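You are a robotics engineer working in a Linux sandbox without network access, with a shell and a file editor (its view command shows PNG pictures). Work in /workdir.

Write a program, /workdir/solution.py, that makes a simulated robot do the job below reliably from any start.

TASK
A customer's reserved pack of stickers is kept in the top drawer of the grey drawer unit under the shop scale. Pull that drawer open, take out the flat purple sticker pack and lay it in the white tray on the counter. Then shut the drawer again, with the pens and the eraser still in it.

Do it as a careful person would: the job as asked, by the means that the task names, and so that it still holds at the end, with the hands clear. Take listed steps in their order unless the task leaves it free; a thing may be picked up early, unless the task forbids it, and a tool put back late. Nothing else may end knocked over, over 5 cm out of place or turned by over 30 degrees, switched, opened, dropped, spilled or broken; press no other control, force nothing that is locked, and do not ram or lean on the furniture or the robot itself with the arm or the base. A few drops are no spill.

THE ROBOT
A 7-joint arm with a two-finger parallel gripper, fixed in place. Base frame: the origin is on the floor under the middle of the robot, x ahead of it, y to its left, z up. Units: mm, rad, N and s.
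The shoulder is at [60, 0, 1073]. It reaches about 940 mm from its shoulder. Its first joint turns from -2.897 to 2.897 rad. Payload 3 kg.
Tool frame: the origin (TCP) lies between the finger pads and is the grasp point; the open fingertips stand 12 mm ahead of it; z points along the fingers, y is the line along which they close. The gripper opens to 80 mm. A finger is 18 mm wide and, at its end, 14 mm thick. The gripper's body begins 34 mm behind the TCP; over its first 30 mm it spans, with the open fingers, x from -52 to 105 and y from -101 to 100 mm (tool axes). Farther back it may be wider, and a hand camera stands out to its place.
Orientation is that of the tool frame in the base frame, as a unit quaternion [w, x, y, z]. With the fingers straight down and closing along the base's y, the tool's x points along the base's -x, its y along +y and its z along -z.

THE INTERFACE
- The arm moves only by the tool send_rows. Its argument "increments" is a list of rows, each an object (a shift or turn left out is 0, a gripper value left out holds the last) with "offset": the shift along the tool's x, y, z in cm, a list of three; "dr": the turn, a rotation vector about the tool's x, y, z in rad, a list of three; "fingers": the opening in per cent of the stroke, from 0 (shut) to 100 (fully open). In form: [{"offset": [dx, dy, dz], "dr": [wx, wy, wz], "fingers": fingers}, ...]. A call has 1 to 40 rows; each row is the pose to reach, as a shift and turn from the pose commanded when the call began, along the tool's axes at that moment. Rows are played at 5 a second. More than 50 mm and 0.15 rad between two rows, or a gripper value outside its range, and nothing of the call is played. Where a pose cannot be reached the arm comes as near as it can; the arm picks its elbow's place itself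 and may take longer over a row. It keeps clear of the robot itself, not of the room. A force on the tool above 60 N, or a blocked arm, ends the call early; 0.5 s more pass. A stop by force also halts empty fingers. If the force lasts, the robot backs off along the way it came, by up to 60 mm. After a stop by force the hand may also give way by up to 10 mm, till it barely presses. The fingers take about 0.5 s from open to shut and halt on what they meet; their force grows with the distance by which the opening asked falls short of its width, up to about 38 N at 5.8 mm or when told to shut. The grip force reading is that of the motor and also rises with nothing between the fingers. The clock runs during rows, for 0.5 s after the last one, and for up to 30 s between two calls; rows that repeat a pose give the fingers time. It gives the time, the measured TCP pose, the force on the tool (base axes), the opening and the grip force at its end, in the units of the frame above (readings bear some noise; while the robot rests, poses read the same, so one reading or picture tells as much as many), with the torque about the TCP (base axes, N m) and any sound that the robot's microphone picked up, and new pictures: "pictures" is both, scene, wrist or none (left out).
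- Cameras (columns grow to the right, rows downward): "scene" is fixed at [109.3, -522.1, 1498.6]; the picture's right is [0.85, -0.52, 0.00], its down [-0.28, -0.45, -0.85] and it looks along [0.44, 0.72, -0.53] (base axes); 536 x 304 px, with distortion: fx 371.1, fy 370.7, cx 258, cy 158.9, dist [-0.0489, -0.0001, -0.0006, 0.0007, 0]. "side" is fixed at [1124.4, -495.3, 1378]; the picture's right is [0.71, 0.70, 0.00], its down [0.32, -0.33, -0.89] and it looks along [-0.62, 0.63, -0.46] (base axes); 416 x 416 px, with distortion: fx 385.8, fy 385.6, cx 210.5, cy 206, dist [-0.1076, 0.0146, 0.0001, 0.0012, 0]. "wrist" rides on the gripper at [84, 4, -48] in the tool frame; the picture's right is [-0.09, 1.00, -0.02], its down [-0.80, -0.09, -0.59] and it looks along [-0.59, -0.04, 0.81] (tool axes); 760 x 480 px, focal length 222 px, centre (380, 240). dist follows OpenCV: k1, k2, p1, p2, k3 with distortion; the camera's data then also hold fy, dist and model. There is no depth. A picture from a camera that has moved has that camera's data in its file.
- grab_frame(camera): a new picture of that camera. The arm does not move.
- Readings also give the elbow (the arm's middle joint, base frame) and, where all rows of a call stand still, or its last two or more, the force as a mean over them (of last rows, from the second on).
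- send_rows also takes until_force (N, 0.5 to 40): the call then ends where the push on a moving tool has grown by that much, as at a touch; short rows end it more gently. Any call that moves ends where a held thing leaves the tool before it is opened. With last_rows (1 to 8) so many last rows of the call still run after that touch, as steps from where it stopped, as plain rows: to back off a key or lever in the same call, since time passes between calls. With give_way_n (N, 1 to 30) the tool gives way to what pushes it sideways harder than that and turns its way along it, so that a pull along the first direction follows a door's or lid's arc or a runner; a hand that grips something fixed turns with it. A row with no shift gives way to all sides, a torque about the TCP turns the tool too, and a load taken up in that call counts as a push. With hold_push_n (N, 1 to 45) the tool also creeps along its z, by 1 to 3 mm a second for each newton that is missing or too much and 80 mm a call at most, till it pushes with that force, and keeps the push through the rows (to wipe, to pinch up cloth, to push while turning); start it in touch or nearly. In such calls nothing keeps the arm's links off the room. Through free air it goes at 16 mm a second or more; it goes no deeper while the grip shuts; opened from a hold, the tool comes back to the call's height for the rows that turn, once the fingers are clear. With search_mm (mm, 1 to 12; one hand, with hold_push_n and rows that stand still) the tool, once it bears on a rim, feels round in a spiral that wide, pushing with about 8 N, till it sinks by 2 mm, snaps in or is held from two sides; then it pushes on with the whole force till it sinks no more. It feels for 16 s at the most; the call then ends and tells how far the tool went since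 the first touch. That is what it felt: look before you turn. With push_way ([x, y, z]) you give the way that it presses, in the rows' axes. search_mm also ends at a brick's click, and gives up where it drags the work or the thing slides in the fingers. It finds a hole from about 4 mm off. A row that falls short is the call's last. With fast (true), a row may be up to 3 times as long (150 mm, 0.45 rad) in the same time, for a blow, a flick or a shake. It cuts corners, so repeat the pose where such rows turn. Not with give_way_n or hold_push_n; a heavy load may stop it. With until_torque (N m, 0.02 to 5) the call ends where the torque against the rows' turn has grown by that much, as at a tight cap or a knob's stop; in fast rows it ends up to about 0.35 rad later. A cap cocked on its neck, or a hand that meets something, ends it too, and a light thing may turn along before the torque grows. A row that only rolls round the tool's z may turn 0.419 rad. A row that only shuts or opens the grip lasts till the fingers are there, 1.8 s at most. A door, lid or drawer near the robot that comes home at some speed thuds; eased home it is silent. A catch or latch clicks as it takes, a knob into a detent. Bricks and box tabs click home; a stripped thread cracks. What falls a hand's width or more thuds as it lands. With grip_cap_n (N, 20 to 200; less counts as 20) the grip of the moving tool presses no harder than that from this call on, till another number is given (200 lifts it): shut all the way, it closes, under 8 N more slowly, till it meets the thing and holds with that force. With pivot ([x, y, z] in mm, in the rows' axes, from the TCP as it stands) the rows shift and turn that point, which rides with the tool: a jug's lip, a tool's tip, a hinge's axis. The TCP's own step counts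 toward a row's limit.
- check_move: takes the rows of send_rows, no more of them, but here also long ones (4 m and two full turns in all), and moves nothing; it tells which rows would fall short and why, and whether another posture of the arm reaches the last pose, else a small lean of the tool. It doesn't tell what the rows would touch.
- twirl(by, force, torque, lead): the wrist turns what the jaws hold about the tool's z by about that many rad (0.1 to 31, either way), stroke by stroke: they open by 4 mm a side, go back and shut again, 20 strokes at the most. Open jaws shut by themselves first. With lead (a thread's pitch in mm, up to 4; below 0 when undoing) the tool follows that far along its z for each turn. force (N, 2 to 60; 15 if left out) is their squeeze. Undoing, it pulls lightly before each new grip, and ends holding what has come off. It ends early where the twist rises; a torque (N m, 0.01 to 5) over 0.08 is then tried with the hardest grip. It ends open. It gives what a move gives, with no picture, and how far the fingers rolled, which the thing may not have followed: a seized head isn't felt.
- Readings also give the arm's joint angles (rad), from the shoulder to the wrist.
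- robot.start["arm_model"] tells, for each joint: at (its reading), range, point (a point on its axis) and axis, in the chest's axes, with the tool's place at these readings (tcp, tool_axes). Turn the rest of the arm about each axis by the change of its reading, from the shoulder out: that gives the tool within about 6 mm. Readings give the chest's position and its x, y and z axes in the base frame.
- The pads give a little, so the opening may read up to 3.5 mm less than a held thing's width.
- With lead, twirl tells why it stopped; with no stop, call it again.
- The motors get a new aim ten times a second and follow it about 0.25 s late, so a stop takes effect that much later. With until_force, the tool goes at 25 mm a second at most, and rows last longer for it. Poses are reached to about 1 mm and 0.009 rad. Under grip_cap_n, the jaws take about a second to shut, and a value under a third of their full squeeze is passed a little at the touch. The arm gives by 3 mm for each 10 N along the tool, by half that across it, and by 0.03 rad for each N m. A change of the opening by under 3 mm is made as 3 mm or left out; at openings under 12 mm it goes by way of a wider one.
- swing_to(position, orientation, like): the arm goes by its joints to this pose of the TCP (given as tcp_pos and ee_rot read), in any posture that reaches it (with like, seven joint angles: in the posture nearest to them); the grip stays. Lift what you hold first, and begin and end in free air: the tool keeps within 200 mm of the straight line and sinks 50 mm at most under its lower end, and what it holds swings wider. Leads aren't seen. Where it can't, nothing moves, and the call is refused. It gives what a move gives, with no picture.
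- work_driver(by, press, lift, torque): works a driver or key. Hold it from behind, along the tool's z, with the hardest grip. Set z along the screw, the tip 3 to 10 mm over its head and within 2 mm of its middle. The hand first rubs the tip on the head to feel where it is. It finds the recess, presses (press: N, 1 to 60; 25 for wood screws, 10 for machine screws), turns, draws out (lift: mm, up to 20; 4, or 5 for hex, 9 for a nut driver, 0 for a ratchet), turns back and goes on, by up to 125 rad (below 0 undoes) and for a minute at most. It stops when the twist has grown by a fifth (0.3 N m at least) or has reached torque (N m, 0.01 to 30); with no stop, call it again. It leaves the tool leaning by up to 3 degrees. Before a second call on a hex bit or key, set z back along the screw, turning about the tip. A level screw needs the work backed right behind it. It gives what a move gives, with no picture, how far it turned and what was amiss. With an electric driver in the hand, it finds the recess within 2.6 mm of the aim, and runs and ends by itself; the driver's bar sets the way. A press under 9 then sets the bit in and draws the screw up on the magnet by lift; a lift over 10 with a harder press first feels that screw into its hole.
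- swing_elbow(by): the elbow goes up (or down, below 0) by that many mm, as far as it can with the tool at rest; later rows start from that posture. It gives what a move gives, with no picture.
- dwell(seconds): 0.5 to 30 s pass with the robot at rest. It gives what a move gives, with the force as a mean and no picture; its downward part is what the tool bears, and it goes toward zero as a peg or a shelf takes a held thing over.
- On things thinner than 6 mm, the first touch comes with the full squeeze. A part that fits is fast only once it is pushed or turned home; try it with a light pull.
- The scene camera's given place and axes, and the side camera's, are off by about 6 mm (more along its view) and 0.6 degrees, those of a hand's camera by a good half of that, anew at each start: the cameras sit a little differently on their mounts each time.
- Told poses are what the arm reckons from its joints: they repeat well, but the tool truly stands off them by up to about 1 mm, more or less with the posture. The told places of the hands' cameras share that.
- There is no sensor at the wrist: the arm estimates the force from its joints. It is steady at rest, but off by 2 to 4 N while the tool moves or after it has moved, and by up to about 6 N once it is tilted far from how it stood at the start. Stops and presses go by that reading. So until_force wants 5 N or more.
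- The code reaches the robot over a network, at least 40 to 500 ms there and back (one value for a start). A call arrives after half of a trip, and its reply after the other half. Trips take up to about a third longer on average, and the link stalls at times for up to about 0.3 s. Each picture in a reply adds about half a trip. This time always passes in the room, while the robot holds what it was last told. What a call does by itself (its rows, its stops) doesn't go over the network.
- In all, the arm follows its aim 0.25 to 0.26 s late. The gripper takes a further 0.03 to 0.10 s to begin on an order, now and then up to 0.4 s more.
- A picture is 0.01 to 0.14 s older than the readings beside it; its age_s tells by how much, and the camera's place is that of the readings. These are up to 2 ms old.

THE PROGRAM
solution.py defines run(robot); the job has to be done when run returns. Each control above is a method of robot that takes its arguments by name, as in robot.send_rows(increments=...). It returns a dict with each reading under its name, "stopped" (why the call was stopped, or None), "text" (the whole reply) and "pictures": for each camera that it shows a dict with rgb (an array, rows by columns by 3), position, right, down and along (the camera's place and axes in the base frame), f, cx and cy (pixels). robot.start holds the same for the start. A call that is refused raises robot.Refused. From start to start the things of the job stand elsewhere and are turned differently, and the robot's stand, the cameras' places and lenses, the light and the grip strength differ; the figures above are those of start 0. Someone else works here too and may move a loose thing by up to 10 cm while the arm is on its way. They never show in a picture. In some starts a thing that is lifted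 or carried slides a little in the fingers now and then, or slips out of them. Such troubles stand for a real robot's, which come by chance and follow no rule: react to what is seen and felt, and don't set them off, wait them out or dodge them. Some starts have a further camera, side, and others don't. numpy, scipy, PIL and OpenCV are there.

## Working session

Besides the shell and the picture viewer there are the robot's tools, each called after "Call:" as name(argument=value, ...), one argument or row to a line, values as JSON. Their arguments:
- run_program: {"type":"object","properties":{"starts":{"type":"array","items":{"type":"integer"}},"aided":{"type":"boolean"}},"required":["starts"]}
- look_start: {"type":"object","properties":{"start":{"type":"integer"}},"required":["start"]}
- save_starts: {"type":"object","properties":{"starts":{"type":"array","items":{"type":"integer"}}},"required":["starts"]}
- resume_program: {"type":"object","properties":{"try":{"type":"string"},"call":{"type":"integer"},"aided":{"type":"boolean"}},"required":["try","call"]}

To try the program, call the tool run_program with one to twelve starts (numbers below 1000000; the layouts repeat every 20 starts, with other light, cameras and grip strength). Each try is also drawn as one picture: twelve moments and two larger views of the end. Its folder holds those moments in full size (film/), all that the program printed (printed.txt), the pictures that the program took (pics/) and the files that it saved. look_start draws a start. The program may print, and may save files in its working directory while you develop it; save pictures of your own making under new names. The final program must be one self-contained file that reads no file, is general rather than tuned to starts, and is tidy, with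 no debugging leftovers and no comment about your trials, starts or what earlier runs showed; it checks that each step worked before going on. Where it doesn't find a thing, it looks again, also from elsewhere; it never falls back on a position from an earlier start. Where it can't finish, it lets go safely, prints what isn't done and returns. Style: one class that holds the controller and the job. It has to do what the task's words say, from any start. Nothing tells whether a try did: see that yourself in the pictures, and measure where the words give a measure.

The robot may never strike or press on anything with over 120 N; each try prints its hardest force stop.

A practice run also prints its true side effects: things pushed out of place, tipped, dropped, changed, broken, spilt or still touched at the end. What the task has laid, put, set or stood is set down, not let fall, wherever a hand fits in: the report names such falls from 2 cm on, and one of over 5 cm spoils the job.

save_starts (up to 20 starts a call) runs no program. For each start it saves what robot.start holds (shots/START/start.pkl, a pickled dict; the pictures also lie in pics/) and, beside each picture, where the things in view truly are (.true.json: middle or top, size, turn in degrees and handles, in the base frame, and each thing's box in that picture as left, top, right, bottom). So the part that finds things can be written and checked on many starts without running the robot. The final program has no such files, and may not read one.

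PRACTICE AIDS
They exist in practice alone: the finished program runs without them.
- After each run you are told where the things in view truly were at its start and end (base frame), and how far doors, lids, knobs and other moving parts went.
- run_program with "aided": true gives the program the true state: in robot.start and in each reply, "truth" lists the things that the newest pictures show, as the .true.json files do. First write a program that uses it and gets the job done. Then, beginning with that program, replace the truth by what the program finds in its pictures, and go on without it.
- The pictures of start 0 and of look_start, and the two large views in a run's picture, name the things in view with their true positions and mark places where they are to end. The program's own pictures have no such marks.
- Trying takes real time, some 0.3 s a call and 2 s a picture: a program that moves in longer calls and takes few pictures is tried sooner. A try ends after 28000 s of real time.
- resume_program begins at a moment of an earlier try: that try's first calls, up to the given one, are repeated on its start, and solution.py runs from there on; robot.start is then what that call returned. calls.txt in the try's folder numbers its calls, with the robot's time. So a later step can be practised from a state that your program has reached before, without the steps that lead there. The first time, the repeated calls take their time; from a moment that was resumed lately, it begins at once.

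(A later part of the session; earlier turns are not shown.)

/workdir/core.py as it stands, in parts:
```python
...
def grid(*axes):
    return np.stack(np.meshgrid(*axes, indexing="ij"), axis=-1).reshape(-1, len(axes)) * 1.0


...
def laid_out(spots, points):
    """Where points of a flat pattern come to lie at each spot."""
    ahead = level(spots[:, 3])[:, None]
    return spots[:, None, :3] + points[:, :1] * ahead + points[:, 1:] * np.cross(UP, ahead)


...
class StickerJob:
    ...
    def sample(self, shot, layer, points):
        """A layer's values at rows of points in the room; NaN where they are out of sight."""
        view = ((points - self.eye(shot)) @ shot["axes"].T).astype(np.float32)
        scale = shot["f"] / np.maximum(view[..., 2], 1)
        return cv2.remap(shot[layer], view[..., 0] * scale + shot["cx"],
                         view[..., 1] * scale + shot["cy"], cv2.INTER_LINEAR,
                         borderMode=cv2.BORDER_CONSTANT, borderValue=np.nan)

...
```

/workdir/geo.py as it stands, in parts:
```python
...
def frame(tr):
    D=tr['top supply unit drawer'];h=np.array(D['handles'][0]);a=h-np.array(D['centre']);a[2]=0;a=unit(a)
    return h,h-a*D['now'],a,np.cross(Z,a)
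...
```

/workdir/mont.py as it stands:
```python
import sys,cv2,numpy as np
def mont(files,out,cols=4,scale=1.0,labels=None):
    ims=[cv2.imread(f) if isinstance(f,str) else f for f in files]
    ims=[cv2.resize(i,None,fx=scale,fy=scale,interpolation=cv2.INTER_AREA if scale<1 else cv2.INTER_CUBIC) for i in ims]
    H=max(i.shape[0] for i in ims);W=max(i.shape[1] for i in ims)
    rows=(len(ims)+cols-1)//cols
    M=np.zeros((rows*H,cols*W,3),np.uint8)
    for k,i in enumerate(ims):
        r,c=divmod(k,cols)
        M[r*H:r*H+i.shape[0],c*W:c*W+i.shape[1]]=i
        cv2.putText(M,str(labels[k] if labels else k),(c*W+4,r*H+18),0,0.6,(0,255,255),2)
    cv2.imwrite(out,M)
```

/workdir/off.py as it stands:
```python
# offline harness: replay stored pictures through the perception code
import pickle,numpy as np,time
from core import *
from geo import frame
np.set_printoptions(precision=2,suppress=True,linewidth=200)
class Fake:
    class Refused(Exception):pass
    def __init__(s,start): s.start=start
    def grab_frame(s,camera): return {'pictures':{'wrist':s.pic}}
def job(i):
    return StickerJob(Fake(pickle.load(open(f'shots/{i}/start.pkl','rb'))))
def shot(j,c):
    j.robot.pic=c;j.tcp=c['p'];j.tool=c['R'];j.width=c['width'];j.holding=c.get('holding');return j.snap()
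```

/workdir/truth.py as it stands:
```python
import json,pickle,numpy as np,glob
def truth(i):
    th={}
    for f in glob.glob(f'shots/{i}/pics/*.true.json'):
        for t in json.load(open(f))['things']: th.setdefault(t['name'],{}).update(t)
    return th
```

```bash
cd /workdir && sed -n 298,745p core.py
```

```text
        vias = np.linspace(*ends, 4)[1:3].ravel()
        if not shortfall(vias).any():
            return [goal]
        for spread in (0.25, 0.4, 0.6):
            vias, _ = self.climb(merit, vias, spread, rounds=6, tries=30)
            if shortfall(vias).max() < 2:
                return list(corners(vias)[0, 1:])
        return None

    # ------------------------------------------------------------------ moving

    def read(self, reply):
        """Keep a reply's readings; tells whether the call was stopped early."""
        self.tcp = np.array(reply["tcp_pos"])
        self.tool = Rotation.from_quat(np.roll(reply["ee_rot"], -1)).as_matrix()
        self.joints = np.array(reply["joint angles"])
        self.width = reply["width"]
        return bool(reply["stopped"])

    def follow(self, poses, width=None, **options):
        """Play poses as rows; tells whether a call was stopped early."""
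        grip = {} if width is None else {"fingers": width / 0.8}
        for first in range(0, len(poses), 40):
            rows = [{"offset": ((tcp - self.tcp) @ self.tool / 10).tolist(),
                     "dr": rotvec(self.tool.T @ tool).tolist(), **grip}
                    for tcp, tool in poses[first:first + 40]]
            if self.read(self.robot.send_rows(increments=rows, **options)):
                return True
        return False

    def glide(self, tcp, tool=None, step=5.0, **options):
        """Move in a straight line; tells whether the move was stopped early."""
        turn = rotvec((self.tool if tool is None else tool) @ self.tool.T)
        count = int(max(length(tcp - self.tcp) / step, length(turn) / 0.1)) + 1
        return self.follow([(self.tcp + (tcp - self.tcp) * part, rotation(turn * part) @ self.tool)
                            for part in np.arange(1, count + 1) / count], **options)

    def set_fingers(self, width, **options):
        self.follow([(self.tcp, self.tool)] * 3, width, **options)

    def swing(self, goal):
        """Go straight in joint space, in pieces short enough for the tool to keep its line."""
        tcps, tools, _, _ = self.forward(np.linspace(self.joints, goal, 9))
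        bow = length(tcps - np.linspace(tcps[0], tcps[-1], 9)).max()
        if bow > 80 or tcps[:, 2].min() < min(tcps[0, 2], tcps[-1, 2]) - 20:
            return self.swing((self.joints + goal) / 2) and self.swing(goal)
        orientation = np.roll(Rotation.from_matrix(tools[-1]).as_quat(), 1)
        try:
            stopped = self.read(self.robot.swing_to(
                position=tcps[-1].tolist(), orientation=orientation.tolist(), like=goal.tolist()))
        except self.robot.Refused:
            return False
        if stopped:
            raise RuntimeError("the arm met something on its way")
        return length(self.tcp - tcps[-1]) < 8 and np.abs(self.joints - goal).max() < 0.5

    def travel(self, postures):
        """Go through free air to the first of the postures that can be reached."""
        if len(postures):
            for goal in postures[np.minimum(*self.arm_gaps(postures)) > 8][:4]:
                route = self.route(goal)
                if route and all(self.swing(corner) for corner in route):
                    return True
        return False

    def rise_to(self, height):
        """Lift the tool to a height, drawing it in where the arm is stretched."""
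        if self.tcp[2] < height - 2:
            span = (self.tcp - self.shoulder) * (1, 1, 0)
            inward = span * min(0.0, 740 / length(span) - 1)
            self.glide(np.r_[self.tcp[:2], height] + inward, step=20)

    # ------------------------------------------------------------------ seeing

    def snap(self):
        """A hand-camera picture as layers of logarithms, blank where the hand hides the room."""
        shot = dict(self.robot.grab_frame(camera="wrist")["pictures"]["wrist"])
        shot.update(tcp=self.tcp, tool=self.tool,
                    axes=np.array([shot["right"], shot["down"], shot["along"]]))
        rgb = shot["rgb"].astype(np.float32)
        shot["light"] = np.log(cv2.GaussianBlur(rgb.mean(axis=2), (0, 0), 0.8) + 8)
        if self.width > 75:
            self.calibrate(shot)
        red, green, blue = np.log(cv2.GaussianBlur(rgb, (0, 0), 1.2) + 5).transpose(2, 0, 1)
        shot["purple"] = blue - (red + green) / 2
        shot["red"] = red - green
        disc = cv2.getStructuringElement(cv2.MORPH_ELLIPSE, (11, 11))
        shot["glint"] = cv2.morphologyEx(shot["light"], cv2.MORPH_TOPHAT, disc)

        rays = self.rays(shot, np.dstack(np.indices(rgb.shape[:2])[::-1])) @ self.tool
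        beside = self.lens + rays * self.lens[0] / np.maximum(-rays[..., :1], 1e-3)
        outside = np.abs(beside[..., 1]) - self.width / 2
        hidden = (beside[..., 2] < -25) | (
            (beside[..., 2] < 19) & (outside > -8) & (outside < 32 - 0.6 * beside[..., 2]))
        if self.holding == "pack":
            below = self.lens + rays * (5 - self.lens[2]) / np.maximum(rays[..., 2:], 1e-3)
            hidden |= np.abs(below[..., 1]) < PACK_HALF[1] + 10
        for layer in ("light", "purple", "red", "glint"):
            shot[layer][hidden] = np.nan
        return shot

    def calibrate(self, shot):
        """Correct the camera's place on the hand by where it sees the open finger pads."""
        ys, zs = np.arange(-64, 64.1, 0.25), np.arange(-6, 20.1, 0.25)
        face = self.tcp + grid([PAD_FACE], ys, zs) @ self.tool.T
        view = self.sample(shot, "light", face.reshape(len(ys), len(zs), 3))
        seam = self.width / 2 + PAD_DEPTH
        across = np.gradient(view[:, np.abs(zs - 1) < 3].mean(axis=1))
        left, right = [ys[np.argmax(side * across * (np.abs(ys - side * seam) < 8))]
                       for side in (-1, 1)]
        on_pads = (np.abs(ys - left - 4) < 2) | (np.abs(ys - right + 4) < 2)
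        end = zs[np.argmax(np.gradient(view[on_pads].mean(axis=0)) * (zs > 1))]
        seen = np.array([PAD_FACE, (left + right) / 2, end])
        lens = (PAD_FACE, 0, PAD_END) - (seen - self.lens) * 2 * seam / (right - left)
        if length(lens - self.lens) < 14:
            self.lens_readings.append(lens)
            self.lens = np.median(self.lens_readings, axis=0)

    def eye(self, shot):
        return shot["tcp"] + shot["tool"] @ self.lens

    @staticmethod
    def rays(shot, pixels):
        flat = (pixels - (shot["cx"], shot["cy"])) / shot["f"]
        return flat @ shot["axes"][:2] + shot["axes"][2]

    def sample(self, shot, layer, points):
        """A layer's values at rows of points in the room; NaN where they are out of sight."""
        view = ((points - self.eye(shot)) @ shot["axes"].T).astype(np.float32)
        scale = shot["f"] / np.maximum(view[..., 2], 1)
        return cv2.remap(shot[layer], view[..., 0] * scale + shot["cx"],
                         view[..., 1] * scale + shot["cy"], cv2.INTER_LINEAR,
                         borderMode=cv2.BORDER_CONSTANT, borderValue=np.nan)

    def match(self, shots, pattern, spots, least=0.7):
        """How well a pattern fits at each spot, up to 1; least is the share to be in sight."""
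        layer, high, low, contrast = pattern

        def mean(values):
            count = np.isfinite(values).sum(axis=1)
            return np.nansum(values, axis=1) / np.maximum(count, 1), count / values.shape[1]

        scores = np.zeros(len(spots))
        for first in range(0, len(spots), 8000):
            part = slice(first, first + 8000)
            points = laid_out(spots[part], np.vstack([high, low]))
            for shot in shots:
                values = self.sample(shot, layer, points)
                ground, _ = mean(values[:, len(high):])
                values = np.clip((values - ground[:, None]) / contrast, 0, 1)
                (on, seen_on), (off, seen_off) = map(mean, np.hsplit(values, [len(high)]))
                scores[part] += (on - off) * np.minimum(np.minimum(seen_on, seen_off) / least, 1)
        return scores / len(shots)

    def fit(self, shots, pattern, spot, spread, least=0.7):
        """The spot nearby where a pattern fits best, and its score."""
        return self.climb(lambda spots: self.match(shots, pattern, spots, least), spot, spread)

    def search(self, shots, rough, fine, spots, spread, count=3):
        """The best few separate fits of a pattern among many spots, the best first."""
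        scores = self.match(shots, rough, spots)
        found = []
        for _ in range(count):
            spot = spots[scores.argmax()]
            scores[length(spots[:, :3] - spot[:3]) < 40] = -1
            found.append(self.fit(shots, fine, spot, spread))
        return sorted(found, key=lambda pair: -pair[1])

    def look(self, eye, target, heading):
        """A list of one picture of the target from the eye's place; empty if out of reach."""
        sight = target - eye
        tool = downward(heading, np.arctan2(sight @ level(heading), -sight[2]) - 0.42)
        reached = self.travel(self.postures(eye - tool @ self.lens, tool))
        return [self.snap()] if reached else []

    def look_down(self, target, height, aside=0.0):
        """Look at a target from above, or from as near to that as the arm gets."""
        span = (target - self.shoulder) * (1, 1, 0)
        bearing = heading_of(span) + aside
        eye = self.shoulder + level(bearing) * np.clip(length(span) - 50, 340, 600)
        return self.look(np.r_[eye[:2], target[2] + height], target, bearing)

    # ------------------------------------------------------------------ finding the things

    def glints(self, shot):
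        """Spots of handle bars that would explain the bright streaks of a picture."""
        mask = cv2.dilate((shot["glint"] > 0.22).astype(np.uint8), np.ones((3, 3)))
        eye, spots = self.eye(shot), [np.empty((0, 4))]
        for contour in cv2.findContours(mask, cv2.RETR_LIST, cv2.CHAIN_APPROX_NONE)[0]:
            pixels = contour[:, 0] * 1.0
            if len(pixels) < 40:
                continue
            middle = pixels.mean(axis=0)
            way = np.linalg.svd(pixels - middle, full_matrices=False)[2][0]
            run = (pixels - middle) @ way
            rays = self.rays(shot, middle + np.outer([run.min(), run.max()], way))
            if rays[:, 2].max() < -0.1:
                ends = eye + rays / rays[:, 2:] * (HANDLE_HEIGHTS - eye[2])[:, None, None]
                bar = ends[:, 1] - ends[:, 0]
                spots.append(np.c_[ends.mean(axis=1), heading_of(bar)][abs(length(bar) - 190) < 80])
        return np.vstack(spots)

    def handles_below(self, shots, top):
        """The two clearest bars under a handle: how far each is set back, and its score."""
        out = np.cross(level(top[3]), UP)
        steps = grid(ticks(-16, 220, 3), ticks(110, 470, 3))
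        spots = top - np.c_[steps[:, :1] * out + steps[:, 1:] * UP, np.zeros(len(steps))]
        scores = self.match(shots, BAR, spots)
        first = scores.argmax()
        apart = np.abs(steps - steps[first])
        second = np.where((apart[:, 0] < 20) & (apart[:, 1] > 90), scores, -1).argmax()
        return steps[[first, second], 0], scores[[first, second]]

    def top_handle(self, shots):
        """The spot of the uppermost of a stack of handles, or None."""
        seeds = np.vstack([self.glints(shot) for shot in shots])
        seeds = seeds[length(seeds[:, :3] - self.shoulder) < 1100]
        if not len(seeds):
            return None
        best, best_score = None, 0.0
        for spot, score in self.search(shots, BAR, BAR, seeds, (10, 10, 8, 0.04), count=4):
            if np.cross(level(spot[3]), UP) @ (self.shoulder - spot[:3]) < 0:
                spot[3] += np.pi
            if score > 0.35:
                below = self.handles_below(shots, spot)[1]
                if below.mean() > 0.2 and score + below.sum() > best_score:
                    best, best_score = spot, score + below.sum()
        return best

    def place_unit(self, shots, handle):
        """Set the unit frame by the top handle and by the shut drawers below it."""
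        side = level(handle[3])
        self.axes = np.array([np.cross(side, UP), side, UP])
        self.opening = max(0.0, self.handles_below(shots, handle)[0].mean())
        self.home = handle[:3] - self.axes[0] * self.opening

    def find_unit(self):
        """Look round for the stack of drawer handles, then measure the top one from close by."""
        self.rise_to(self.shoulder[2] + 120)
        first = heading_of(self.tcp - self.shoulder)
        sense = -1 if first > 0 else 1
        shots, handle = [], None
        for number, turn in enumerate((0, 0.5, 1.0, 1.5, 2.0, -0.5, -1.0, -1.5, 0.25, 0.75, -0.25)):
            bearing = first + sense * turn
            eye = self.shoulder + level(bearing) * 330 + UP * (150 if number % 2 else 280)
            shots += self.look(eye, eye + level(bearing) * 300 - UP * 480, bearing)
            if len(shots) >= 3:
                handle = self.top_handle(shots[-3:])
                if handle is not None:
                    break
        else:
            raise RuntimeError("the drawer unit was not found")
        self.place_unit(shots[-3:], handle)

        away = -np.sign(self.to_unit(self.shoulder)[1])
        close = []
        for out, aside, up in ((100, 0, 330), (170, 40, 240), (220, 20, 150), (140, 90, 300),
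                               (200, -70, 200), (190, 130, 170)):
            eye = self.from_unit([self.opening + out, away * aside, up])
            close += self.look(eye, handle[:3] - 40 * UP, heading_of(-self.axes[0]))
            if len(close) >= 3:
                spot = self.top_handle(close)
                if spot is not None:
                    self.place_unit(close, spot)
                    return shots
        raise RuntimeError("the top handle was not seen from close by")

    def update_opening(self, shots, spread):
        """Read off the handle how far the drawer stands out; tells whether it was seen."""
        openings = ticks(max(self.opening - spread, -10), self.opening + spread, 1)
        spots = np.c_[self.from_unit(grid(openings, [0], [3])),
                      np.full(len(openings), heading_of(self.axes[1]))]
        scores = self.match(shots, BAR, spots)
        seen = scores.max() > 0.35
        if seen and abs(openings[scores.argmax()] - self.opening) > 6:
            self.opening = openings[scores.argmax()]
        return seen

    def spots_over(self, outs, sides, height, step, turns):
        """Spots all over a level patch of the unit frame that the arm could get near."""
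        places = grid(ticks(*outs, step), ticks(*sides, step), [height], np.arange(turns))
        spots = np.c_[self.from_unit(places[:, :3]), places[:, 3] * np.pi / turns]
        return spots[length(spots[:, :3] - self.shoulder) < 1100]

    def tray_in(self, shots):
        """Likely spots of the tray on the counter, the best first."""
        spots = self.spots_over((-400, -30), (-1100, 1100), COUNTER_TOP + TRAY_RIM, 18, 18)
        found = [self.search([shot], TRAY_ROUGH, TRAY, spots, (10, 10, 0, 0.08), 2)[0]
                 for shot in shots]
        return [spot for spot, score in sorted(found, key=lambda pair: -pair[1]) if score > 0.3]

    def refit_tray(self, shots, guess, least=0.7):
        """Find the tray within a hand's width of a guess; tells whether it is there."""
        if not shots:
            return False
        spots = guess + grid(ticks(-130, 130, 13), ticks(-130, 130, 13), [0], ticks(-1.5, 1.6, 0.1))
        spot, score = self.search(shots, TRAY_ROUGH, TRAY, spots, (8, 8, 0, 0.05))[0]
        if score > 0.5:
            self.tray = spot
        return score > 0.5

    def find_tray(self, shots):
        """Pick the tray out of the pictures at hand, or of new ones, and confirm it from above."""
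        near = self.to_unit(self.shoulder)[1]
        for aside in (None, 0, -300, 300):
            if aside is not None:
                shots = self.look_down(self.from_unit([-150, near + aside, COUNTER_TOP]), 400)
            for guess in self.tray_in(shots)[:2]:
                if self.refit_tray(self.look_down(guess[:3], 320), guess):
                    return
        raise RuntimeError("the tray was not found")

    def pack_in(self, shots, spots):
        """The pack's spot among the given ones, heading to its thin header card, or None."""
        if not shots or not len(spots):
            return None
        spot, score = self.search(shots, PACK_ROUGH, PACK, spots, (5, 5, 0, 0.07))[0]
        if score < 0.45:
            return None
        ends = np.array([spot, spot + (0, 0, 0, np.pi)])
        ink = self.sample(shots[-1], "purple", laid_out(ends, grid(ticks(40, 70, 2), ticks(-20, 20, 2))))
        spot = ends[np.argmin(np.nan_to_num(ink, nan=-1).max(axis=1))]
        return spot - np.r_[4 * level(spot[3]), 0]

    def drawer_spots(self):
        return self.spots_over((max(self.opening - 520, -160), self.opening + BOX_FRONT - 25),
                               (25 - BOX_HALF, BOX_HALF - 25), BOX_FLOOR + PACK_THICK / 2, 10, 18)

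    def counter_spots(self):
        return self.spots_over((-400, 10), (-1100, 1100), COUNTER_TOP + PACK_THICK / 2 + 3, 12, 18)

    def pack_near(self, shots, guess):
        """The pack's spot within a hand's width of a guess, or None."""
        spots = guess + grid(ticks(-130, 130, 10), ticks(-130, 130, 10), [0], ticks(-1.5, 1.5, 0.15))
        return self.pack_in(shots, spots)

    def find_pack(self):
        """Look for the pack in the drawer and on the counter, from several sides if need be."""
        for aside in (0.0, -0.25, 0.25):
            middle = self.from_unit([(self.opening + BOX_FRONT) / 2, 0, BOX_FLOOR])
            shots = self.look_down(middle, 380, aside)
            if shots:
                self.update_opening(shots, 60)
            spot = self.pack_in(shots, self.drawer_spots())
            edge = self.from_unit([-60, 0, COUNTER_TOP])
            for target in ((edge + self.tray[:3]) / 2, self.tray[:3]):
                if spot is None:
                    spot = self.pack_in(self.look_down(target, 320, aside), self.counter_spots())
            if spot is not None:
                return spot
        return None

    # ------------------------------------------------------------------ the drawer

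    def holds(self, part):
        """Poses for holding the shut drawer by its "handle" or by the top of its "panel"."""
        out = self.axes[0]
        if part == "panel":
            return [(self.from_unit([(PANEL_OUT + PANEL_IN) / 2, side, PANEL_TOP - 6]),
                     downward(heading_of(sense * out)))
                    for side in (0, 160, -160) for sense in (-1, 1)]
        z = -out * np.cos(0.24) - UP * np.sin(0.24)
        tool = np.column_stack([-self.axes[1], np.cross(self.axes[1], z), z])
        return [(self.from_unit([0, side, 0]) + 2 * z, tool) for side in (0, 52, -52)]

    def free_travel(self):
        """How far the drawer can come out before it nears the robot's stand."""
        plate = self.to_unit(box_edges(*STAND_PLATE, step=5))
        ahead = plate[np.abs(plate[:, 1]) < PANEL_HALF + 22, 0]
        return min(FULL_PULL, ahead.min(initial=np.inf) - PANEL_OUT - 25)

    def plan_slide(self, part, goal):
        """The hold that takes the drawer nearest to the goal: (opening reached, pose, postures)."""
        best = (self.opening, None, None)
        best_merit = -np.inf
        for tcp, tool in self.holds(part):
            back = -STAND_OFF * tool[:, 2]
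            starts = self.postures(tcp + self.axes[0] * self.opening + back, tool)
            if not len(starts):
                continue

            def bend(joints, place):
                joints, reached = self.inverse(place, tool, joints, steps=6)
                ease = np.minimum(self.slack(joints).min(axis=1), self.arm_gaps(joints)[0] / 200)
                return joints, np.where(reached & (joints[:, 3] > 0.7), ease, 0)

            joints, ease = bend(starts, tcp + self.axes[0] * self.opening + back)
            reached, comfort = np.full(len(starts), self.opening), np.zeros(len(starts))
            for opening in ticks(self.opening, goal, 15):
                joints, ease_here = bend(joints, tcp + self.axes[0] * opening)
                ease = np.minimum(ease, ease_here)
                leaving = np.minimum(ease, bend(joints, tcp + self.axes[0] * opening + back)[1])
                reached[leaving > 0.1] = opening
                comfort[leaving > 0.1] = leaving[leaving > 0.1]
            merit = (-np.abs(reached - goal) + 60 * np.minimum(comfort, 0.4)
                     - 20 * np.abs(starts[:, 2]) - 60 * (starts[:, 5] < 0.1))
            first = merit.argmax()
            if comfort[first] > 0 and merit[first] > best_merit + 3:
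                order = np.argsort(-merit)
                best = (reached[first], (tcp, tool), starts[order[reached[order] == reached[first]]])
                best_merit = merit[first]
        return best

    def take_hold(self, part, pose, postures):
        """Close the fingers on the handle or the panel; tells whether it is between them."""
        tcp, tool = pose
        self.set_fingers(50)
        if not self.travel(postures):
            raise RuntimeError(f"the drawer's {part} is out of reach")
        self.holding = "drawer"
        self.glide(tcp + self.axes[0] * self.opening, tool, until_force=10)
        self.set_fingers(0, grip_cap_n=200, give_way_n=4)
        thickness = BAR_THICK if part == "handle" else PANEL_OUT - PANEL_IN
        return abs(self.width - thickness) < 4

    def shift_drawer(self, goal, force):
        """Slide the held drawer along its runners; tells whether it was stopped on the way."""
        stopped = False
        for opening in ticks(self.opening, goal, 190)[1:]:
            before = self.tcp
            stopped = self.glide(self.tcp + self.axes[0] * (opening - self.opening),
                                 until_force=force, give_way_n=8)
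            self.opening += (self.tcp - before) @ self.axes[0]
            if stopped:
                break
        return stopped

    def let_go(self):
        """Free the hand of whatever it holds and back it off; a pack is set down first."""
        if self.holding == "drawer":
            self.set_fingers(50)
            self.glide(self.tcp - STAND_OFF * self.tool[:, 2], step=10)
        elif self.holding == "pack":
            if self.has_pack():
                self.glide(np.r_[self.tcp[:2], self.home[2] + BOX_FLOOR], until_force=6)
            self.set_fingers(80)
            self.lift_clear()
        self.holding = None

    def recheck_drawer(self):
        """Look where the drawer stands after the hand has missed or lost it."""
        self.set_fingers(80)
        for aside in (0.0, -0.2, 0.2):
            shots = self.look_down(self.from_unit([self.opening + 40, 0, 0]), 380, aside)
            if shots and self.update_opening(shots, 300):
                return
        raise RuntimeError("the drawer's handle was lost from sight")
```

```bash
cd /workdir && cat > t2.py <<'E'
from off import *
from mont import mont
import cv2
ims=[];lab=[]
for i in(1,4,5,7,9,10):
    S={c['tag']:c for c in pickle.load(open(f'runs/004_start{i}/shots.pkl','rb'))}
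    ims.append(S['t0']['rgb'][...,::-1].copy());lab.append(i)
mont(ims,'v/t0.png',2,1.0,lab)
E
python t2.py
```

```text
(no output)
```

View /workdir/v/t0.png

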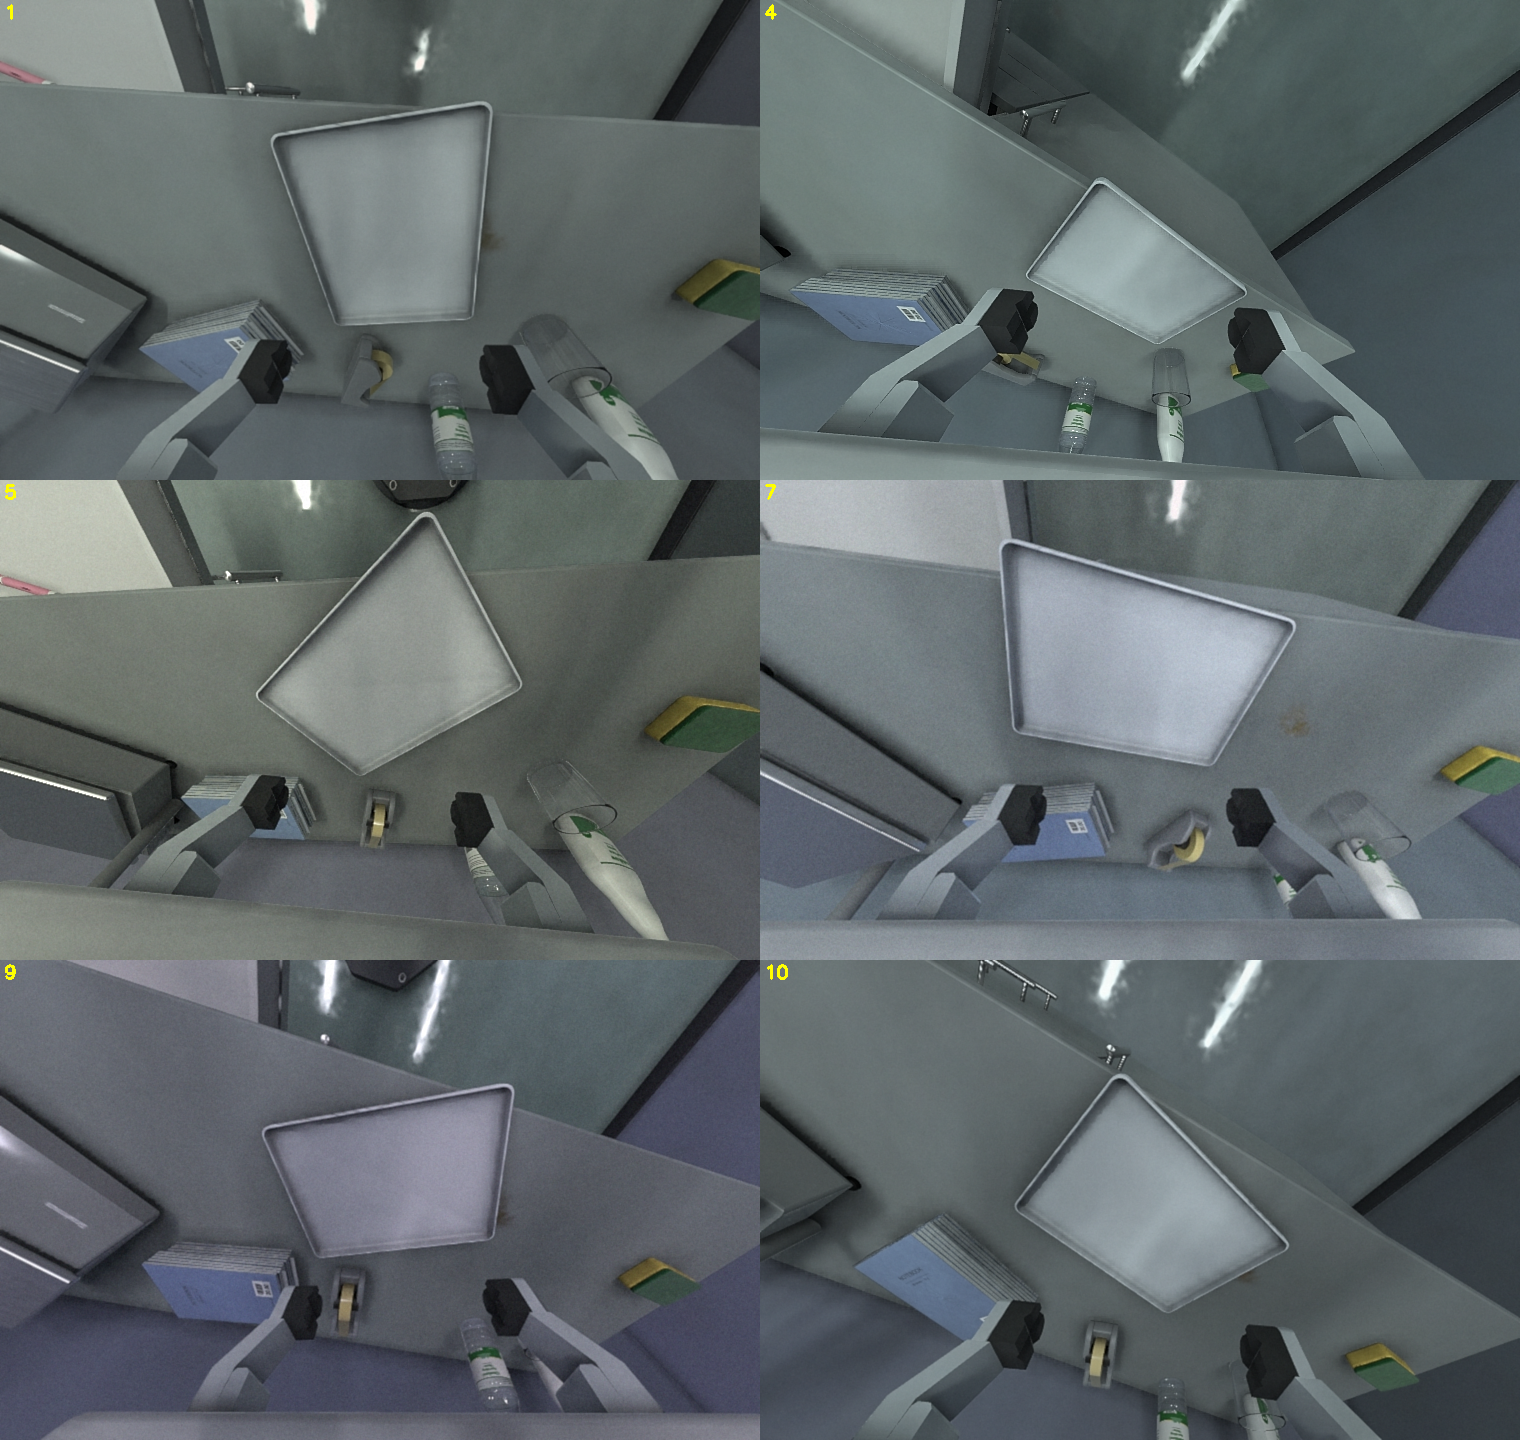

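```bash
cd /workdir && cat > t2.py <<'E'
from off import *
from mont import mont
import cv2
ims=[];lab=[]
for i in(1,4,5,7,9,10):
    j=job(i);S={c['tag']:c for c in pickle.load(open(f'runs/004_start{i}/shots.pkl','rb'))}
    sh={k:shot(j,S[k]) for k in S}
    T=S['t0']['truth']['weighing tray'];h,h0,a,s=frame(S['s0']['truth'])
    print(i,T,h0[2])
    c=np.array(T.get('top',T.get('centre')))
    sp=np.r_[c[:2],h0[2]+122,np.radians(T['yaw'])]
    g=grid(np.arange(-190,191),np.arange(-150,151))
    P=laid_out(sp[None],g)[0].reshape(381,301,3)
    v=j.sample(sh['t0'],'light',P)
    ims.append(cv2.cvtColor(np.clip(np.nan_to_num(np.exp(v))*1.3,0,255).astype(np.uint8),cv2.COLOR_GRAY2BGR));lab.append(i)
    pu=np.nanmean(v[:,80:220],axis=1);pv=np.nanmean(v[100:280],axis=0)
    print('  u-',pu[25:75:3]);print('  u+',pu[::-1][25:75:3]);print('  v-',pv[22:72:3]);print('  v+',pv[::-1][22:72:3])
mont(ims,'v/t0.png',3,1.5,lab)
E
python t2.py; grep -h -A8 '"weighing tray"' shots/*/pics/*wrist*.true.json | head -30; python - <<'E'
import sys;sys.path.insert(0,'/workdir')
from truth import truth
for i in range(20):
    t=truth(i);print(i,t['weighing tray'], t.get('sticker pack'))
E
```

```text
1 {'name': 'weighing tray', 'top': [8.0, 774.0, 897.0], 'size': [300.0, 225.0, 18.0], 'yaw': 100.0, 'centre': [8.0, 774.0, 903.0], 'tilt': 0, 'foot_top_z': [894.0, 912.0]} 791.0
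  u- [4.56 4.57 4.58 4.58 4.53 4.92 4.64 4.34 4.64 4.78 4.86 4.91 4.94 4.96 4.97 4.98 4.99]
  u+ [4.56 4.55 4.54 4.6  4.81 4.96 4.94 4.9  4.89 4.91 4.96 5.   4.99 4.97 4.99 5.01 5.02]
  v- [4.59 4.56 4.53 4.5  4.55 4.77 4.47 4.36 4.43 4.59 4.74 4.82 4.88 4.91 4.93 4.94 4.94]
  v+ [4.57 4.54 4.49 4.44 4.37 4.44 4.9  4.6  4.66 4.8  4.88 4.93 4.96 4.99 5.01 5.02 5.02]
4 {'name': 'weighing tray', 'top': [388.0, 840.0, 900.0], 'size': [300.0, 225.0, 18.0], 'yaw': 122.0, 'centre': [388.0, 840.0, 906.0], 'tilt': 0, 'foot_top_z': [897.0, 915.0]} 793.0
  u- [4.64 4.6  4.56 4.51 4.94 4.71 4.56 4.72 4.94 5.03 5.07 5.1  5.11 5.12 5.13 5.13 5.14]
  u+ [4.76 4.76 4.75 4.75 4.75 4.74 4.81 4.96 4.96 4.9  4.87 4.86 4.92 4.99 5.03 5.04 5.04]
  v- [4.79 4.78 4.78 4.77 4.76 4.83 5.03 5.11 5.07 5.04 5.02 5.04 5.09 5.13 5.13 5.12 5.13]
  v+ [4.56 4.56 4.56 4.62 4.97 5.14 5.02 4.95 4.98 5.02 5.04 5.05 5.07 5.07 5.08 5.08 5.09]
5 {'name': 'weighing tray', 'top': [123.0, 565.0, 896.0], 'size': [300.0, 225.0, 18.0], 'yaw': -142.0, 'centre': [123.0, 565.0, 902.0], 'tilt': 0, 'foot_top_z': [893.0, 911.0]} 789.0
  u- [4.62 4.6  4.58 4.55 4.54 4.65 4.85 4.79 4.69 4.66 4.72 4.83 4.9  4.94 4.97 5.   5.02]
  u+ [4.67 4.65 4.62 4.56 4.48 5.07 4.72 4.81 4.94 5.01 5.06 5.09 5.1  5.11 5.11 5.11 5.11]
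  v- [4.53 4.51 4.49 4.47 4.44 4.48 4.8  4.96 4.91 4.9  4.96 5.03 4.99 4.97 4.98 4.99 5.01]
  v+ [4.65 4.62 4.59 4.56 4.52 5.1  4.43 4.44 4.64 4.8  4.91 4.98 5.03 5.05 5.06 5.07 5.07]
7 {'name': 'weighing tray', 'top': [700.0, 34.0, 904.0], 'size': [300.0, 225.0, 18.0], 'yaw': -99.0, 'centre': [700.0, 34.0, 910.0], 'tilt': 0, 'foot_top_z': [901.0, 919.0]} 798.0
  u- [4.75 4.74 4.73 4.7  4.71 4.97 5.04 4.89 4.89 5.02 5.12 5.15 5.19 5.22 5.24 5.26 5.27]
  u+ [4.75 4.72 4.69 4.67 4.63 4.69 5.02 4.63 4.56 4.62 4.8  4.99 5.08 5.13 5.15 5.16 5.16]
  v- [4.66 4.67 4.68 4.69 4.71 5.14 5.02 4.7  4.96 5.1  5.16 5.2  5.22 5.23 5.24 5.24 5.26]
  v+ [4.69 4.67 4.65 4.63 4.62 4.75 5.04 5.09 5.04 5.01 5.06 5.13 5.13 5.11 5.13 5.15 5.17]
9 {'name': 'weighing tray', 'top': [369.0, 575.0, 906.0], 'size': [300.0, 225.0, 18.0], 'yaw': 157.0, 'centre': [369.0, 575.0, 912.0], 'tilt': 0, 'foot_top_z': [903.0, 921.0]} 800.0
  u- [4.51 4.48 4.45 4.42 4.43 4.68 4.67 4.5  4.5  4.61 4.72 4.78 4.83 4.86 4.88 4.89 4.9 ]
  u+ [4.62 4.59 4.55 4.51 4.48 4.76 4.83 4.55 4.55 4.71 4.85 4.92 4.96 5.   5.03 5.04 5.05]
  v- [4.48 4.46 4.45 4.44 4.44 4.61 4.87 4.92 4.88 4.87 4.91 4.97 4.97 4.94 4.94 4.96 4.98]
  v+ [4.64 4.62 4.59 4.53 4.54 5.05 4.52 4.46 4.72 4.87 4.92 4.95 4.97 4.98 4.99 5.   5.  ]
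10 {'name': 'weighing tray', 'top': [281.0, 776.0, 903.0], 'size': [300.0, 225.0, 18.0], 'yaw': -57.0, 'centre': [281.0, 776.0, 909.0], 'tilt': 0, 'foot_top_z': [900.0, 918.0]} 797.0
  u- [4.47 4.46 4.45 4.44 4.42 4.44 4.67 4.81 4.72 4.68 4.66 4.72 4.81 4.85 4.87 4.9  4.94]
  u+ [4.49 4.45 4.42 4.38 4.75 4.68 4.3  4.41 4.64 4.88 4.95 4.99 5.01 5.01 5.01 5.01 5.01]
  v- [4.65 4.62 4.57 4.51 4.5  5.   4.91 4.72 4.9  4.99 5.04 5.07 5.09 5.1  5.11 5.11 5.12]
  v+ [4.58 4.57 4.55 4.53 4.55 4.78 4.97 4.95 4.9  4.88 4.94 5.   5.01 5.01 5.03 5.05 5.07]
{"time_s": 0.0, "things": [{"name": "top supply unit drawer", "centre": [929.0, 223.0, 782.0], "handles": [[753.0, 52.0, 800.0]], "moves": "slides", "axis": [-0.72, -0.7, 0.0], "now": 94.7, "shut_open": [0.0, 475.0], "box": [383, 127, 639, 321]}, {"name": "sticker pack", "centre": [874.0, 176.0, 771.0], "size": [60.0, 160.0, 14.0], "yaw": -97.0, "tilt": 0, "foot_top_z": [764.0, 778.0], "box": [474, 238, 512, 275]}, {"name": "weighing tray", "top": [628.0, 549.0, 906.0], "size": [290.0, 216.0], "yaw": 119.0}]}
--
{"time_s": 0.0, "things": [{"name": "top supply unit drawer", "centre": [553.0, 751.0, 773.0], "handles": [[548.0, 506.0, 791.0]], "moves": "slides", "axis": [-0.02, -1.0, 0.0], "now": 88.8, "shut_open": [0.0, 475.0], "box": [400, 192, 473, 398]}, {"name": "sticker pack", "centre": [624.0, 654.0, 761.0], "size": [60.0, 160.0, 14.0], "yaw": 119.0, "tilt": 0, "foot_top_z": [754.0, 768.0], "box": [434, 299, 454, 329]}, {"name": "weighing tray", "top": [8.0, 774.0, 897.0], "size": [290.0, 216.0], "yaw": 100.0}, {"name": "weighing tray", "centre": [8.0, 774.0, 903.0], "size": [300.0, 225.0, 18.0], "yaw": 100.0, "tilt": 0, "foot_top_z": [894.0, 912.0], "box": [520, 0, 760, 157]}]}
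--
{"time_s": 0.0, "things": [{"name": "top supply unit drawer", "centre": [688.0, 482.0, 779.0], "handles": [[523.0, 302.0, 797.0]], "moves": "slides", "axis": [-0.67, -0.74, 0.0], "now": 39.8, "shut_open": [0.0, 475.0], "box": [280, 247, 420, 375]}, {"name": "weighing tray", "top": [281.0, 776.0, 903.0], "size": [290.0, 216.0], "yaw": -57.0}, {"name": "weighing tray", "centre": [281.0, 776.0, 909.0], "size": [300.0, 225.0, 18.0], "yaw": -57.0, "tilt": 0, "foot_top_z": [900.0, 918.0], "box": [448, 194, 687, 360]}]}
--
{"time_s": 0.0, "things": [{"name": "top supply unit drawer", "centre": [894.0, 380.0, 786.0], "handles": [[706.0, 224.0, 803.0]], "moves": "slides", "axis": [-0.77, -0.64, 0.0], "now": 27.4, "shut_open": [0.0, 475.0], "box": [312, 228, 543, 388]}, {"name": "weighing tray", "top": [578.0, 599.0, 910.0], "size": [290.0, 216.0], "yaw": 114.0}]}
--
{"time_s": 0.0, "things": [{"name": "top supply unit drawer", "centre": [617.0, 674.0, 770.0], "handles": [[593.0, 430.0, 787.0]], "moves": "slides", "axis": [-0.1, -1.0, 0.0], "now": 0.0, "shut_open": [0.0, 475.0], "box": [525, 0, 760, 334]}, {"name": "weighing tray", "top": [255.0, 587.0, 894.0], "size": [290.0, 216.0], "yaw": 154.0}]}
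--
{"time_s": 0.0, "things": [{"name": "top supply unit drawer", "centre": [465.0, 776.0, 786.0], "handles": [[450.0, 531.0, 804.0]], "moves": "slides", "axis": [-0.06, -1.0, 0.0], "now": 88.2, "shut_open": [0.0, 475.0], "box": [463, 106, 680, 362]}, {"name": "sticker pack", "centre": [439.0, 797.0, 774.0], "size": [60.0, 160.0, 14.0], "yaw": 104.0, "tilt": 0, "foot_top_z": [767.0, 781.0]}, {"name": "weighing tray", "top": [104.0, 788.0, 910.0], "size": [290.0, 216.0], "yaw": 23.0}]}
--
{"time_s": 0.0, "things": [{"name": "top supply unit drawer", "centre": [968.0, 94.0, 772.0], "handles": [[776.0, -58.0, 790.0]], "moves": "slides", "axis": [-0.78, -0.62, 0.0], "now": 91.7, "shut_open": [0.0, 475.0], "box": [349, 186, 598, 354]}, {"name": "sticker pack", "centre": [882.0, 57.0, 761.0], "size": [60.0, 160.0, 14.0], "yaw": -11.0, "tilt": 0, "foot_top_z": [754.0, 768.0], "box": [468, 279, 498, 295]}, {"name": "weighing tray", "top": [615.0, 508.0, 896.0], "size": [290.0, 216.0], "yaw": -153.0}]}
--
{"time_s": 0.0, "things": [{"name": "top supply unit drawer", "centre": [377.0, 860.0, 785.0], "handles": [[394.0, 616.0, 803.0]], "moves": "slides", "axis": [0.07, -1.0, 0.0], "now": 0.0, "shut_open": [0.0, 475.0], "box": [427, 297, 438, 349]}, {"name": "weighing tray", "top": [-48.0, 697.0, 909.0], "size": [290.0, 216.0], "yaw": 3.0}, {"name": "weighing tray", "centre": [-48.0, 697.0, 915.0], "size": [300.0, 225.0, 18.0], "yaw": 3.0, "tilt": 0, "foot_top_z": [906.0, 924.0], "box": [436, 14, 683, 269]}]}
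--
{"time_s": 0.0, "things": [{"name": "top supply unit drawer", "centre": [511.0, 615.0, 774.0], "handles": [[517.0, 370.0, 792.0]], "moves": "slides", "axis": [0.02, -1.0, 0.0], "now": 43.0, "shut_open": [0.0, 475.0], "box": [412, 0, 526, 334]}, {"name": "weighing tray", "top": [47.0, 550.0, 898.0], "size": [290.0, 216.0], "yaw": -160.0}]}
--
{"time_s": 0.0, "things": [{"name": "top supply unit drawer", "centre": [526.0, 796.0, 775.0], "handles": [[516.0, 552.0, 792.0]], "moves": "slides", "axis": [-0.04, -1.0, 0.0], "now": 50.6, "shut_open": [0.0, 475.0], "box": [427, 176, 506, 380]}, {"name": "sticker pack", "centre": [482.0, 793.0, 763.0], "size": [60.0, 160.0, 14.0], "yaw": 68.0, "tilt": 0, "foot_top_z": [756.0, 770.0]}, {"name": "weighing tray", "top": [122.0, 790.0, 899.0], "size": [290.0, 216.0], "yaw": 84.0}, {"name": "weighing tray", "centre": [122.0, 790.0, 905.0], "size": [300.0, 225.0, 18.0], "yaw": 84.0, "tilt": 0, "foot_top_z": [896.0, 914.0], "box": [521, 0, 760, 219]}]}
--
{"time_s": 0.0, "things": [{"name": "top supply unit drawer", "centre": [572.0, 736.0, 770.0], "handles": [[561.0, 492.0, 788.0]], "moves": "slides", "axis": [-0.04, -1.0, 0.0], "now": 40.7, "shut_open": [0.0, 475.0], "box": [449, 74, 607, 335]}, {"name": "weighing tray", "top": [112.0, 687.0, 894.0], "size": [290.0, 216.0], "yaw": 93.0}]}
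--
{"time_s": 0.0, "things": [{"name": "top supply unit drawer", "centre": [579.0, 817.0, 779.0], "handles": [[588.0, 572.0, 796.0]], "moves": "slides", "axis": [0.04, -1.0, 0.0], "now": 0.0, "shut_open": [0.0, 475.0], "box": [570, 78, 760, 372]}, {"name": "weighing tray", "top": [291.0, 716.0, 903.0], "size": [290.0, 216.0], "yaw": -152.0}]}
--
{"time_s": 0.0, "things": [{"name": "top supply unit drawer", "centre": [830.0, -464.0, 773.0], "handles": [[585.0, -481.0, 791.0]], "moves": "slides", "axis": [-1.0, -0.07, 0.0], "now": 55.1, "shut_open": [0.0, 475.0], "box": [84, 197, 317, 241]}, {"name": "sticker pack", "centre": [874.0, -605.0, 761.0], "size": [60.0, 160.0, 14.0], "yaw": 12.0, "tilt": 0, "foot_top_z": [754.0, 768.0]}, {"name": "weighing tray", "top": [760.0, -139.0, 897.0], "size": [290.0, 216.0], "yaw": -79.0}]}
--
{"time_s": 0.0, "things": [{"name": "top supply unit drawer", "centre": [876.0, 482.0, 779.0], "handles": [[703.0, 310.0, 797.0]], "moves": "slides", "axis": [-0.71, -0.71, 0.0], "now": 0.0, "shut_open": [0.0, 475.0], "box": [357, 182, 578, 367]}, {"name": "weighing tray", "top": [552.0, 664.0, 903.0], "size": [290.0, 216.0], "yaw": 147.0}]}
--
{"time_s": 0.0, "things": [{"name": "top supply unit drawer", "centre": [811.0, 391.0, 776.0], "handles": [[619.0, 240.0, 793.0]], "moves": "slides", "axis": [-0.79, -0.62, 0.0], "now": 83.9, "shut_open": [0.0, 475.0], "box": [266, 277, 443, 379]}, {"name": "sticker pack", "centre": [745.0, 459.0, 764.0], "size": [60.0, 160.0, 14.0], "yaw": 123.0, "tilt": 0, "foot_top_z": [757.0, 771.0], "box": [388, 336, 411, 350]}, {"name": "weighing tray", "top": [388.0, 840.0, 900.0], "size": [290.0, 216.0], "yaw": 122.0}]}
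--
0 {'name': 'weighing tray', 'top': [628.0, 549.0, 906.0], 'size': [290.0, 216.0], 'yaw': 119.0} {'name': 'sticker pack', 'centre': [874.0, 176.0, 771.0], 'size': [60.0, 160.0, 14.0], 'yaw': -97.0, 'tilt': 0, 'foot_top_z': [764.0, 778.0], 'box': [343, 179, 369, 187]}
1 {'name': 'weighing tray', 'top': [8.0, 774.0, 897.0], 'size': [300.0, 225.0, 18.0], 'yaw': 100.0, 'centre': [8.0, 774.0, 903.0], 'tilt': 0, 'foot_top_z': [894.0, 912.0], 'box': [274, 93, 358, 133]} {'name': 'sticker pack', 'centre': [624.0, 654.0, 761.0], 'size': [60.0, 160.0, 14.0], 'yaw': 119.0, 'tilt': 0, 'foot_top_z': [754.0, 768.0], 'box': [356, 220, 397, 252]}
2 {'name': 'weighing tray', 'top': [760.0, -139.0, 897.0], 'size': [290.0, 216.0], 'yaw': -79.0} {'name': 'sticker pack', 'centre': [874.0, -605.0, 761.0], 'size': [60.0, 160.0, 14.0], 'yaw': 12.0, 'tilt': 0, 'foot_top_z': [754.0, 768.0], 'box': [384, 186, 438, 200]}
3 {'name': 'weighing tray', 'top': [552.0, 664.0, 903.0], 'size': [290.0, 216.0], 'yaw': 147.0} None
4 {'name': 'weighing tray', 'top': [388.0, 840.0, 900.0], 'size': [290.0, 216.0], 'yaw': 122.0} {'name': 'sticker pack', 'centre': [745.0, 459.0, 764.0], 'size': [60.0, 160.0, 14.0], 'yaw': 123.0, 'tilt': 0, 'foot_top_z': [757.0, 771.0], 'box': [319, 193, 340, 203]}
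5 {'name': 'weighing tray', 'top': [123.0, 565.0, 896.0], 'size': [300.0, 225.0, 18.0], 'yaw': -142.0, 'centre': [123.0, 565.0, 902.0], 'tilt': 0, 'foot_top_z': [893.0, 911.0], 'box': [93, 40, 199, 137]} {'name': 'sticker pack', 'centre': [651.0, 537.0, 760.0], 'size': [60.0, 160.0, 14.0], 'yaw': -177.0, 'tilt': 0, 'foot_top_z': [753.0, 767.0], 'box': [305, 80, 324, 88]}
6 {'name': 'weighing tray', 'top': [394.0, 787.0, 901.0], 'size': [300.0, 225.0, 18.0], 'yaw': 41.0, 'centre': [394.0, 787.0, 907.0], 'tilt': 0, 'foot_top_z': [898.0, 916.0], 'box': [225, 84, 324, 129]} None
7 {'name': 'weighing tray', 'top': [700.0, 34.0, 904.0], 'size': [290.0, 216.0], 'yaw': -99.0} None
8 {'name': 'weighing tray', 'top': [293.0, 784.0, 898.0], 'size': [290.0, 216.0], 'yaw': -74.0} None
9 {'name': 'weighing tray', 'top': [369.0, 575.0, 906.0], 'size': [300.0, 225.0, 18.0], 'yaw': 157.0, 'centre': [369.0, 575.0, 912.0], 'tilt': 0, 'foot_top_z': [903.0, 921.0], 'box': [335, 80, 446, 160]} None
10 {'name': 'weighing tray', 'top': [281.0, 776.0, 903.0], 'size': [300.0, 225.0, 18.0], 'yaw': -57.0, 'centre': [281.0, 776.0, 909.0], 'tilt': 0, 'foot_top_z': [900.0, 918.0], 'box': [319, 81, 407, 161]} None
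11 {'name': 'weighing tray', 'top': [578.0, 599.0, 910.0], 'size': [290.0, 216.0], 'yaw': 114.0} None
12 {'name': 'weighing tray', 'top': [255.0, 587.0, 894.0], 'size': [290.0, 216.0], 'yaw': 154.0} None
13 {'name': 'weighing tray', 'top': [104.0, 788.0, 910.0], 'size': [290.0, 216.0], 'yaw': 23.0} {'name': 'sticker pack', 'centre': [439.0, 797.0, 774.0], 'size': [60.0, 160.0, 14.0], 'yaw': 104.0, 'tilt': 0, 'foot_top_z': [767.0, 781.0], 'box': [314, 175, 356, 186]}
14 {'name': 'weighing tray', 'top': [615.0, 508.0, 896.0], 'size': [290.0, 216.0], 'yaw': -153.0} {'name': 'sticker pack', 'centre': [882.0, 57.0, 761.0], 'size': [60.0, 160.0, 14.0], 'yaw': -11.0, 'tilt': 0, 'foot_top_z': [754.0, 768.0], 'box': [366, 221, 387, 256]}
15 {'name': 'weighing tray', 'top': [-48.0, 697.0, 909.0], 'size': [300.0, 225.0, 18.0], 'yaw': 3.0, 'centre': [-48.0, 697.0, 915.0], 'tilt': 0, 'foot_top_z': [906.0, 924.0], 'box': [330, 97, 418, 185]} None
16 {'name': 'weighing tray', 'top': [47.0, 550.0, 898.0], 'size': [290.0, 216.0], 'yaw': -160.0} None
17 {'name': 'weighing tray', 'top': [122.0, 790.0, 899.0], 'size': [300.0, 225.0, 18.0], 'yaw': 84.0, 'centre': [122.0, 790.0, 905.0], 'tilt': 0, 'foot_top_z': [896.0, 914.0], 'box': [209, 91, 308, 138]} {'name': 'sticker pack', 'centre': [482.0, 793.0, 763.0], 'size': [60.0, 160.0, 14.0], 'yaw': 68.0, 'tilt': 0, 'foot_top_z': [756.0, 770.0], 'box': [345, 181, 368, 191]}
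18 {'name': 'weighing tray', 'top': [112.0, 687.0, 894.0], 'size': [290.0, 216.0], 'yaw': 93.0} None
19 {'name': 'weighing tray', 'top': [291.0, 716.0, 903.0], 'size': [290.0, 216.0], 'yaw': -152.0} None
```

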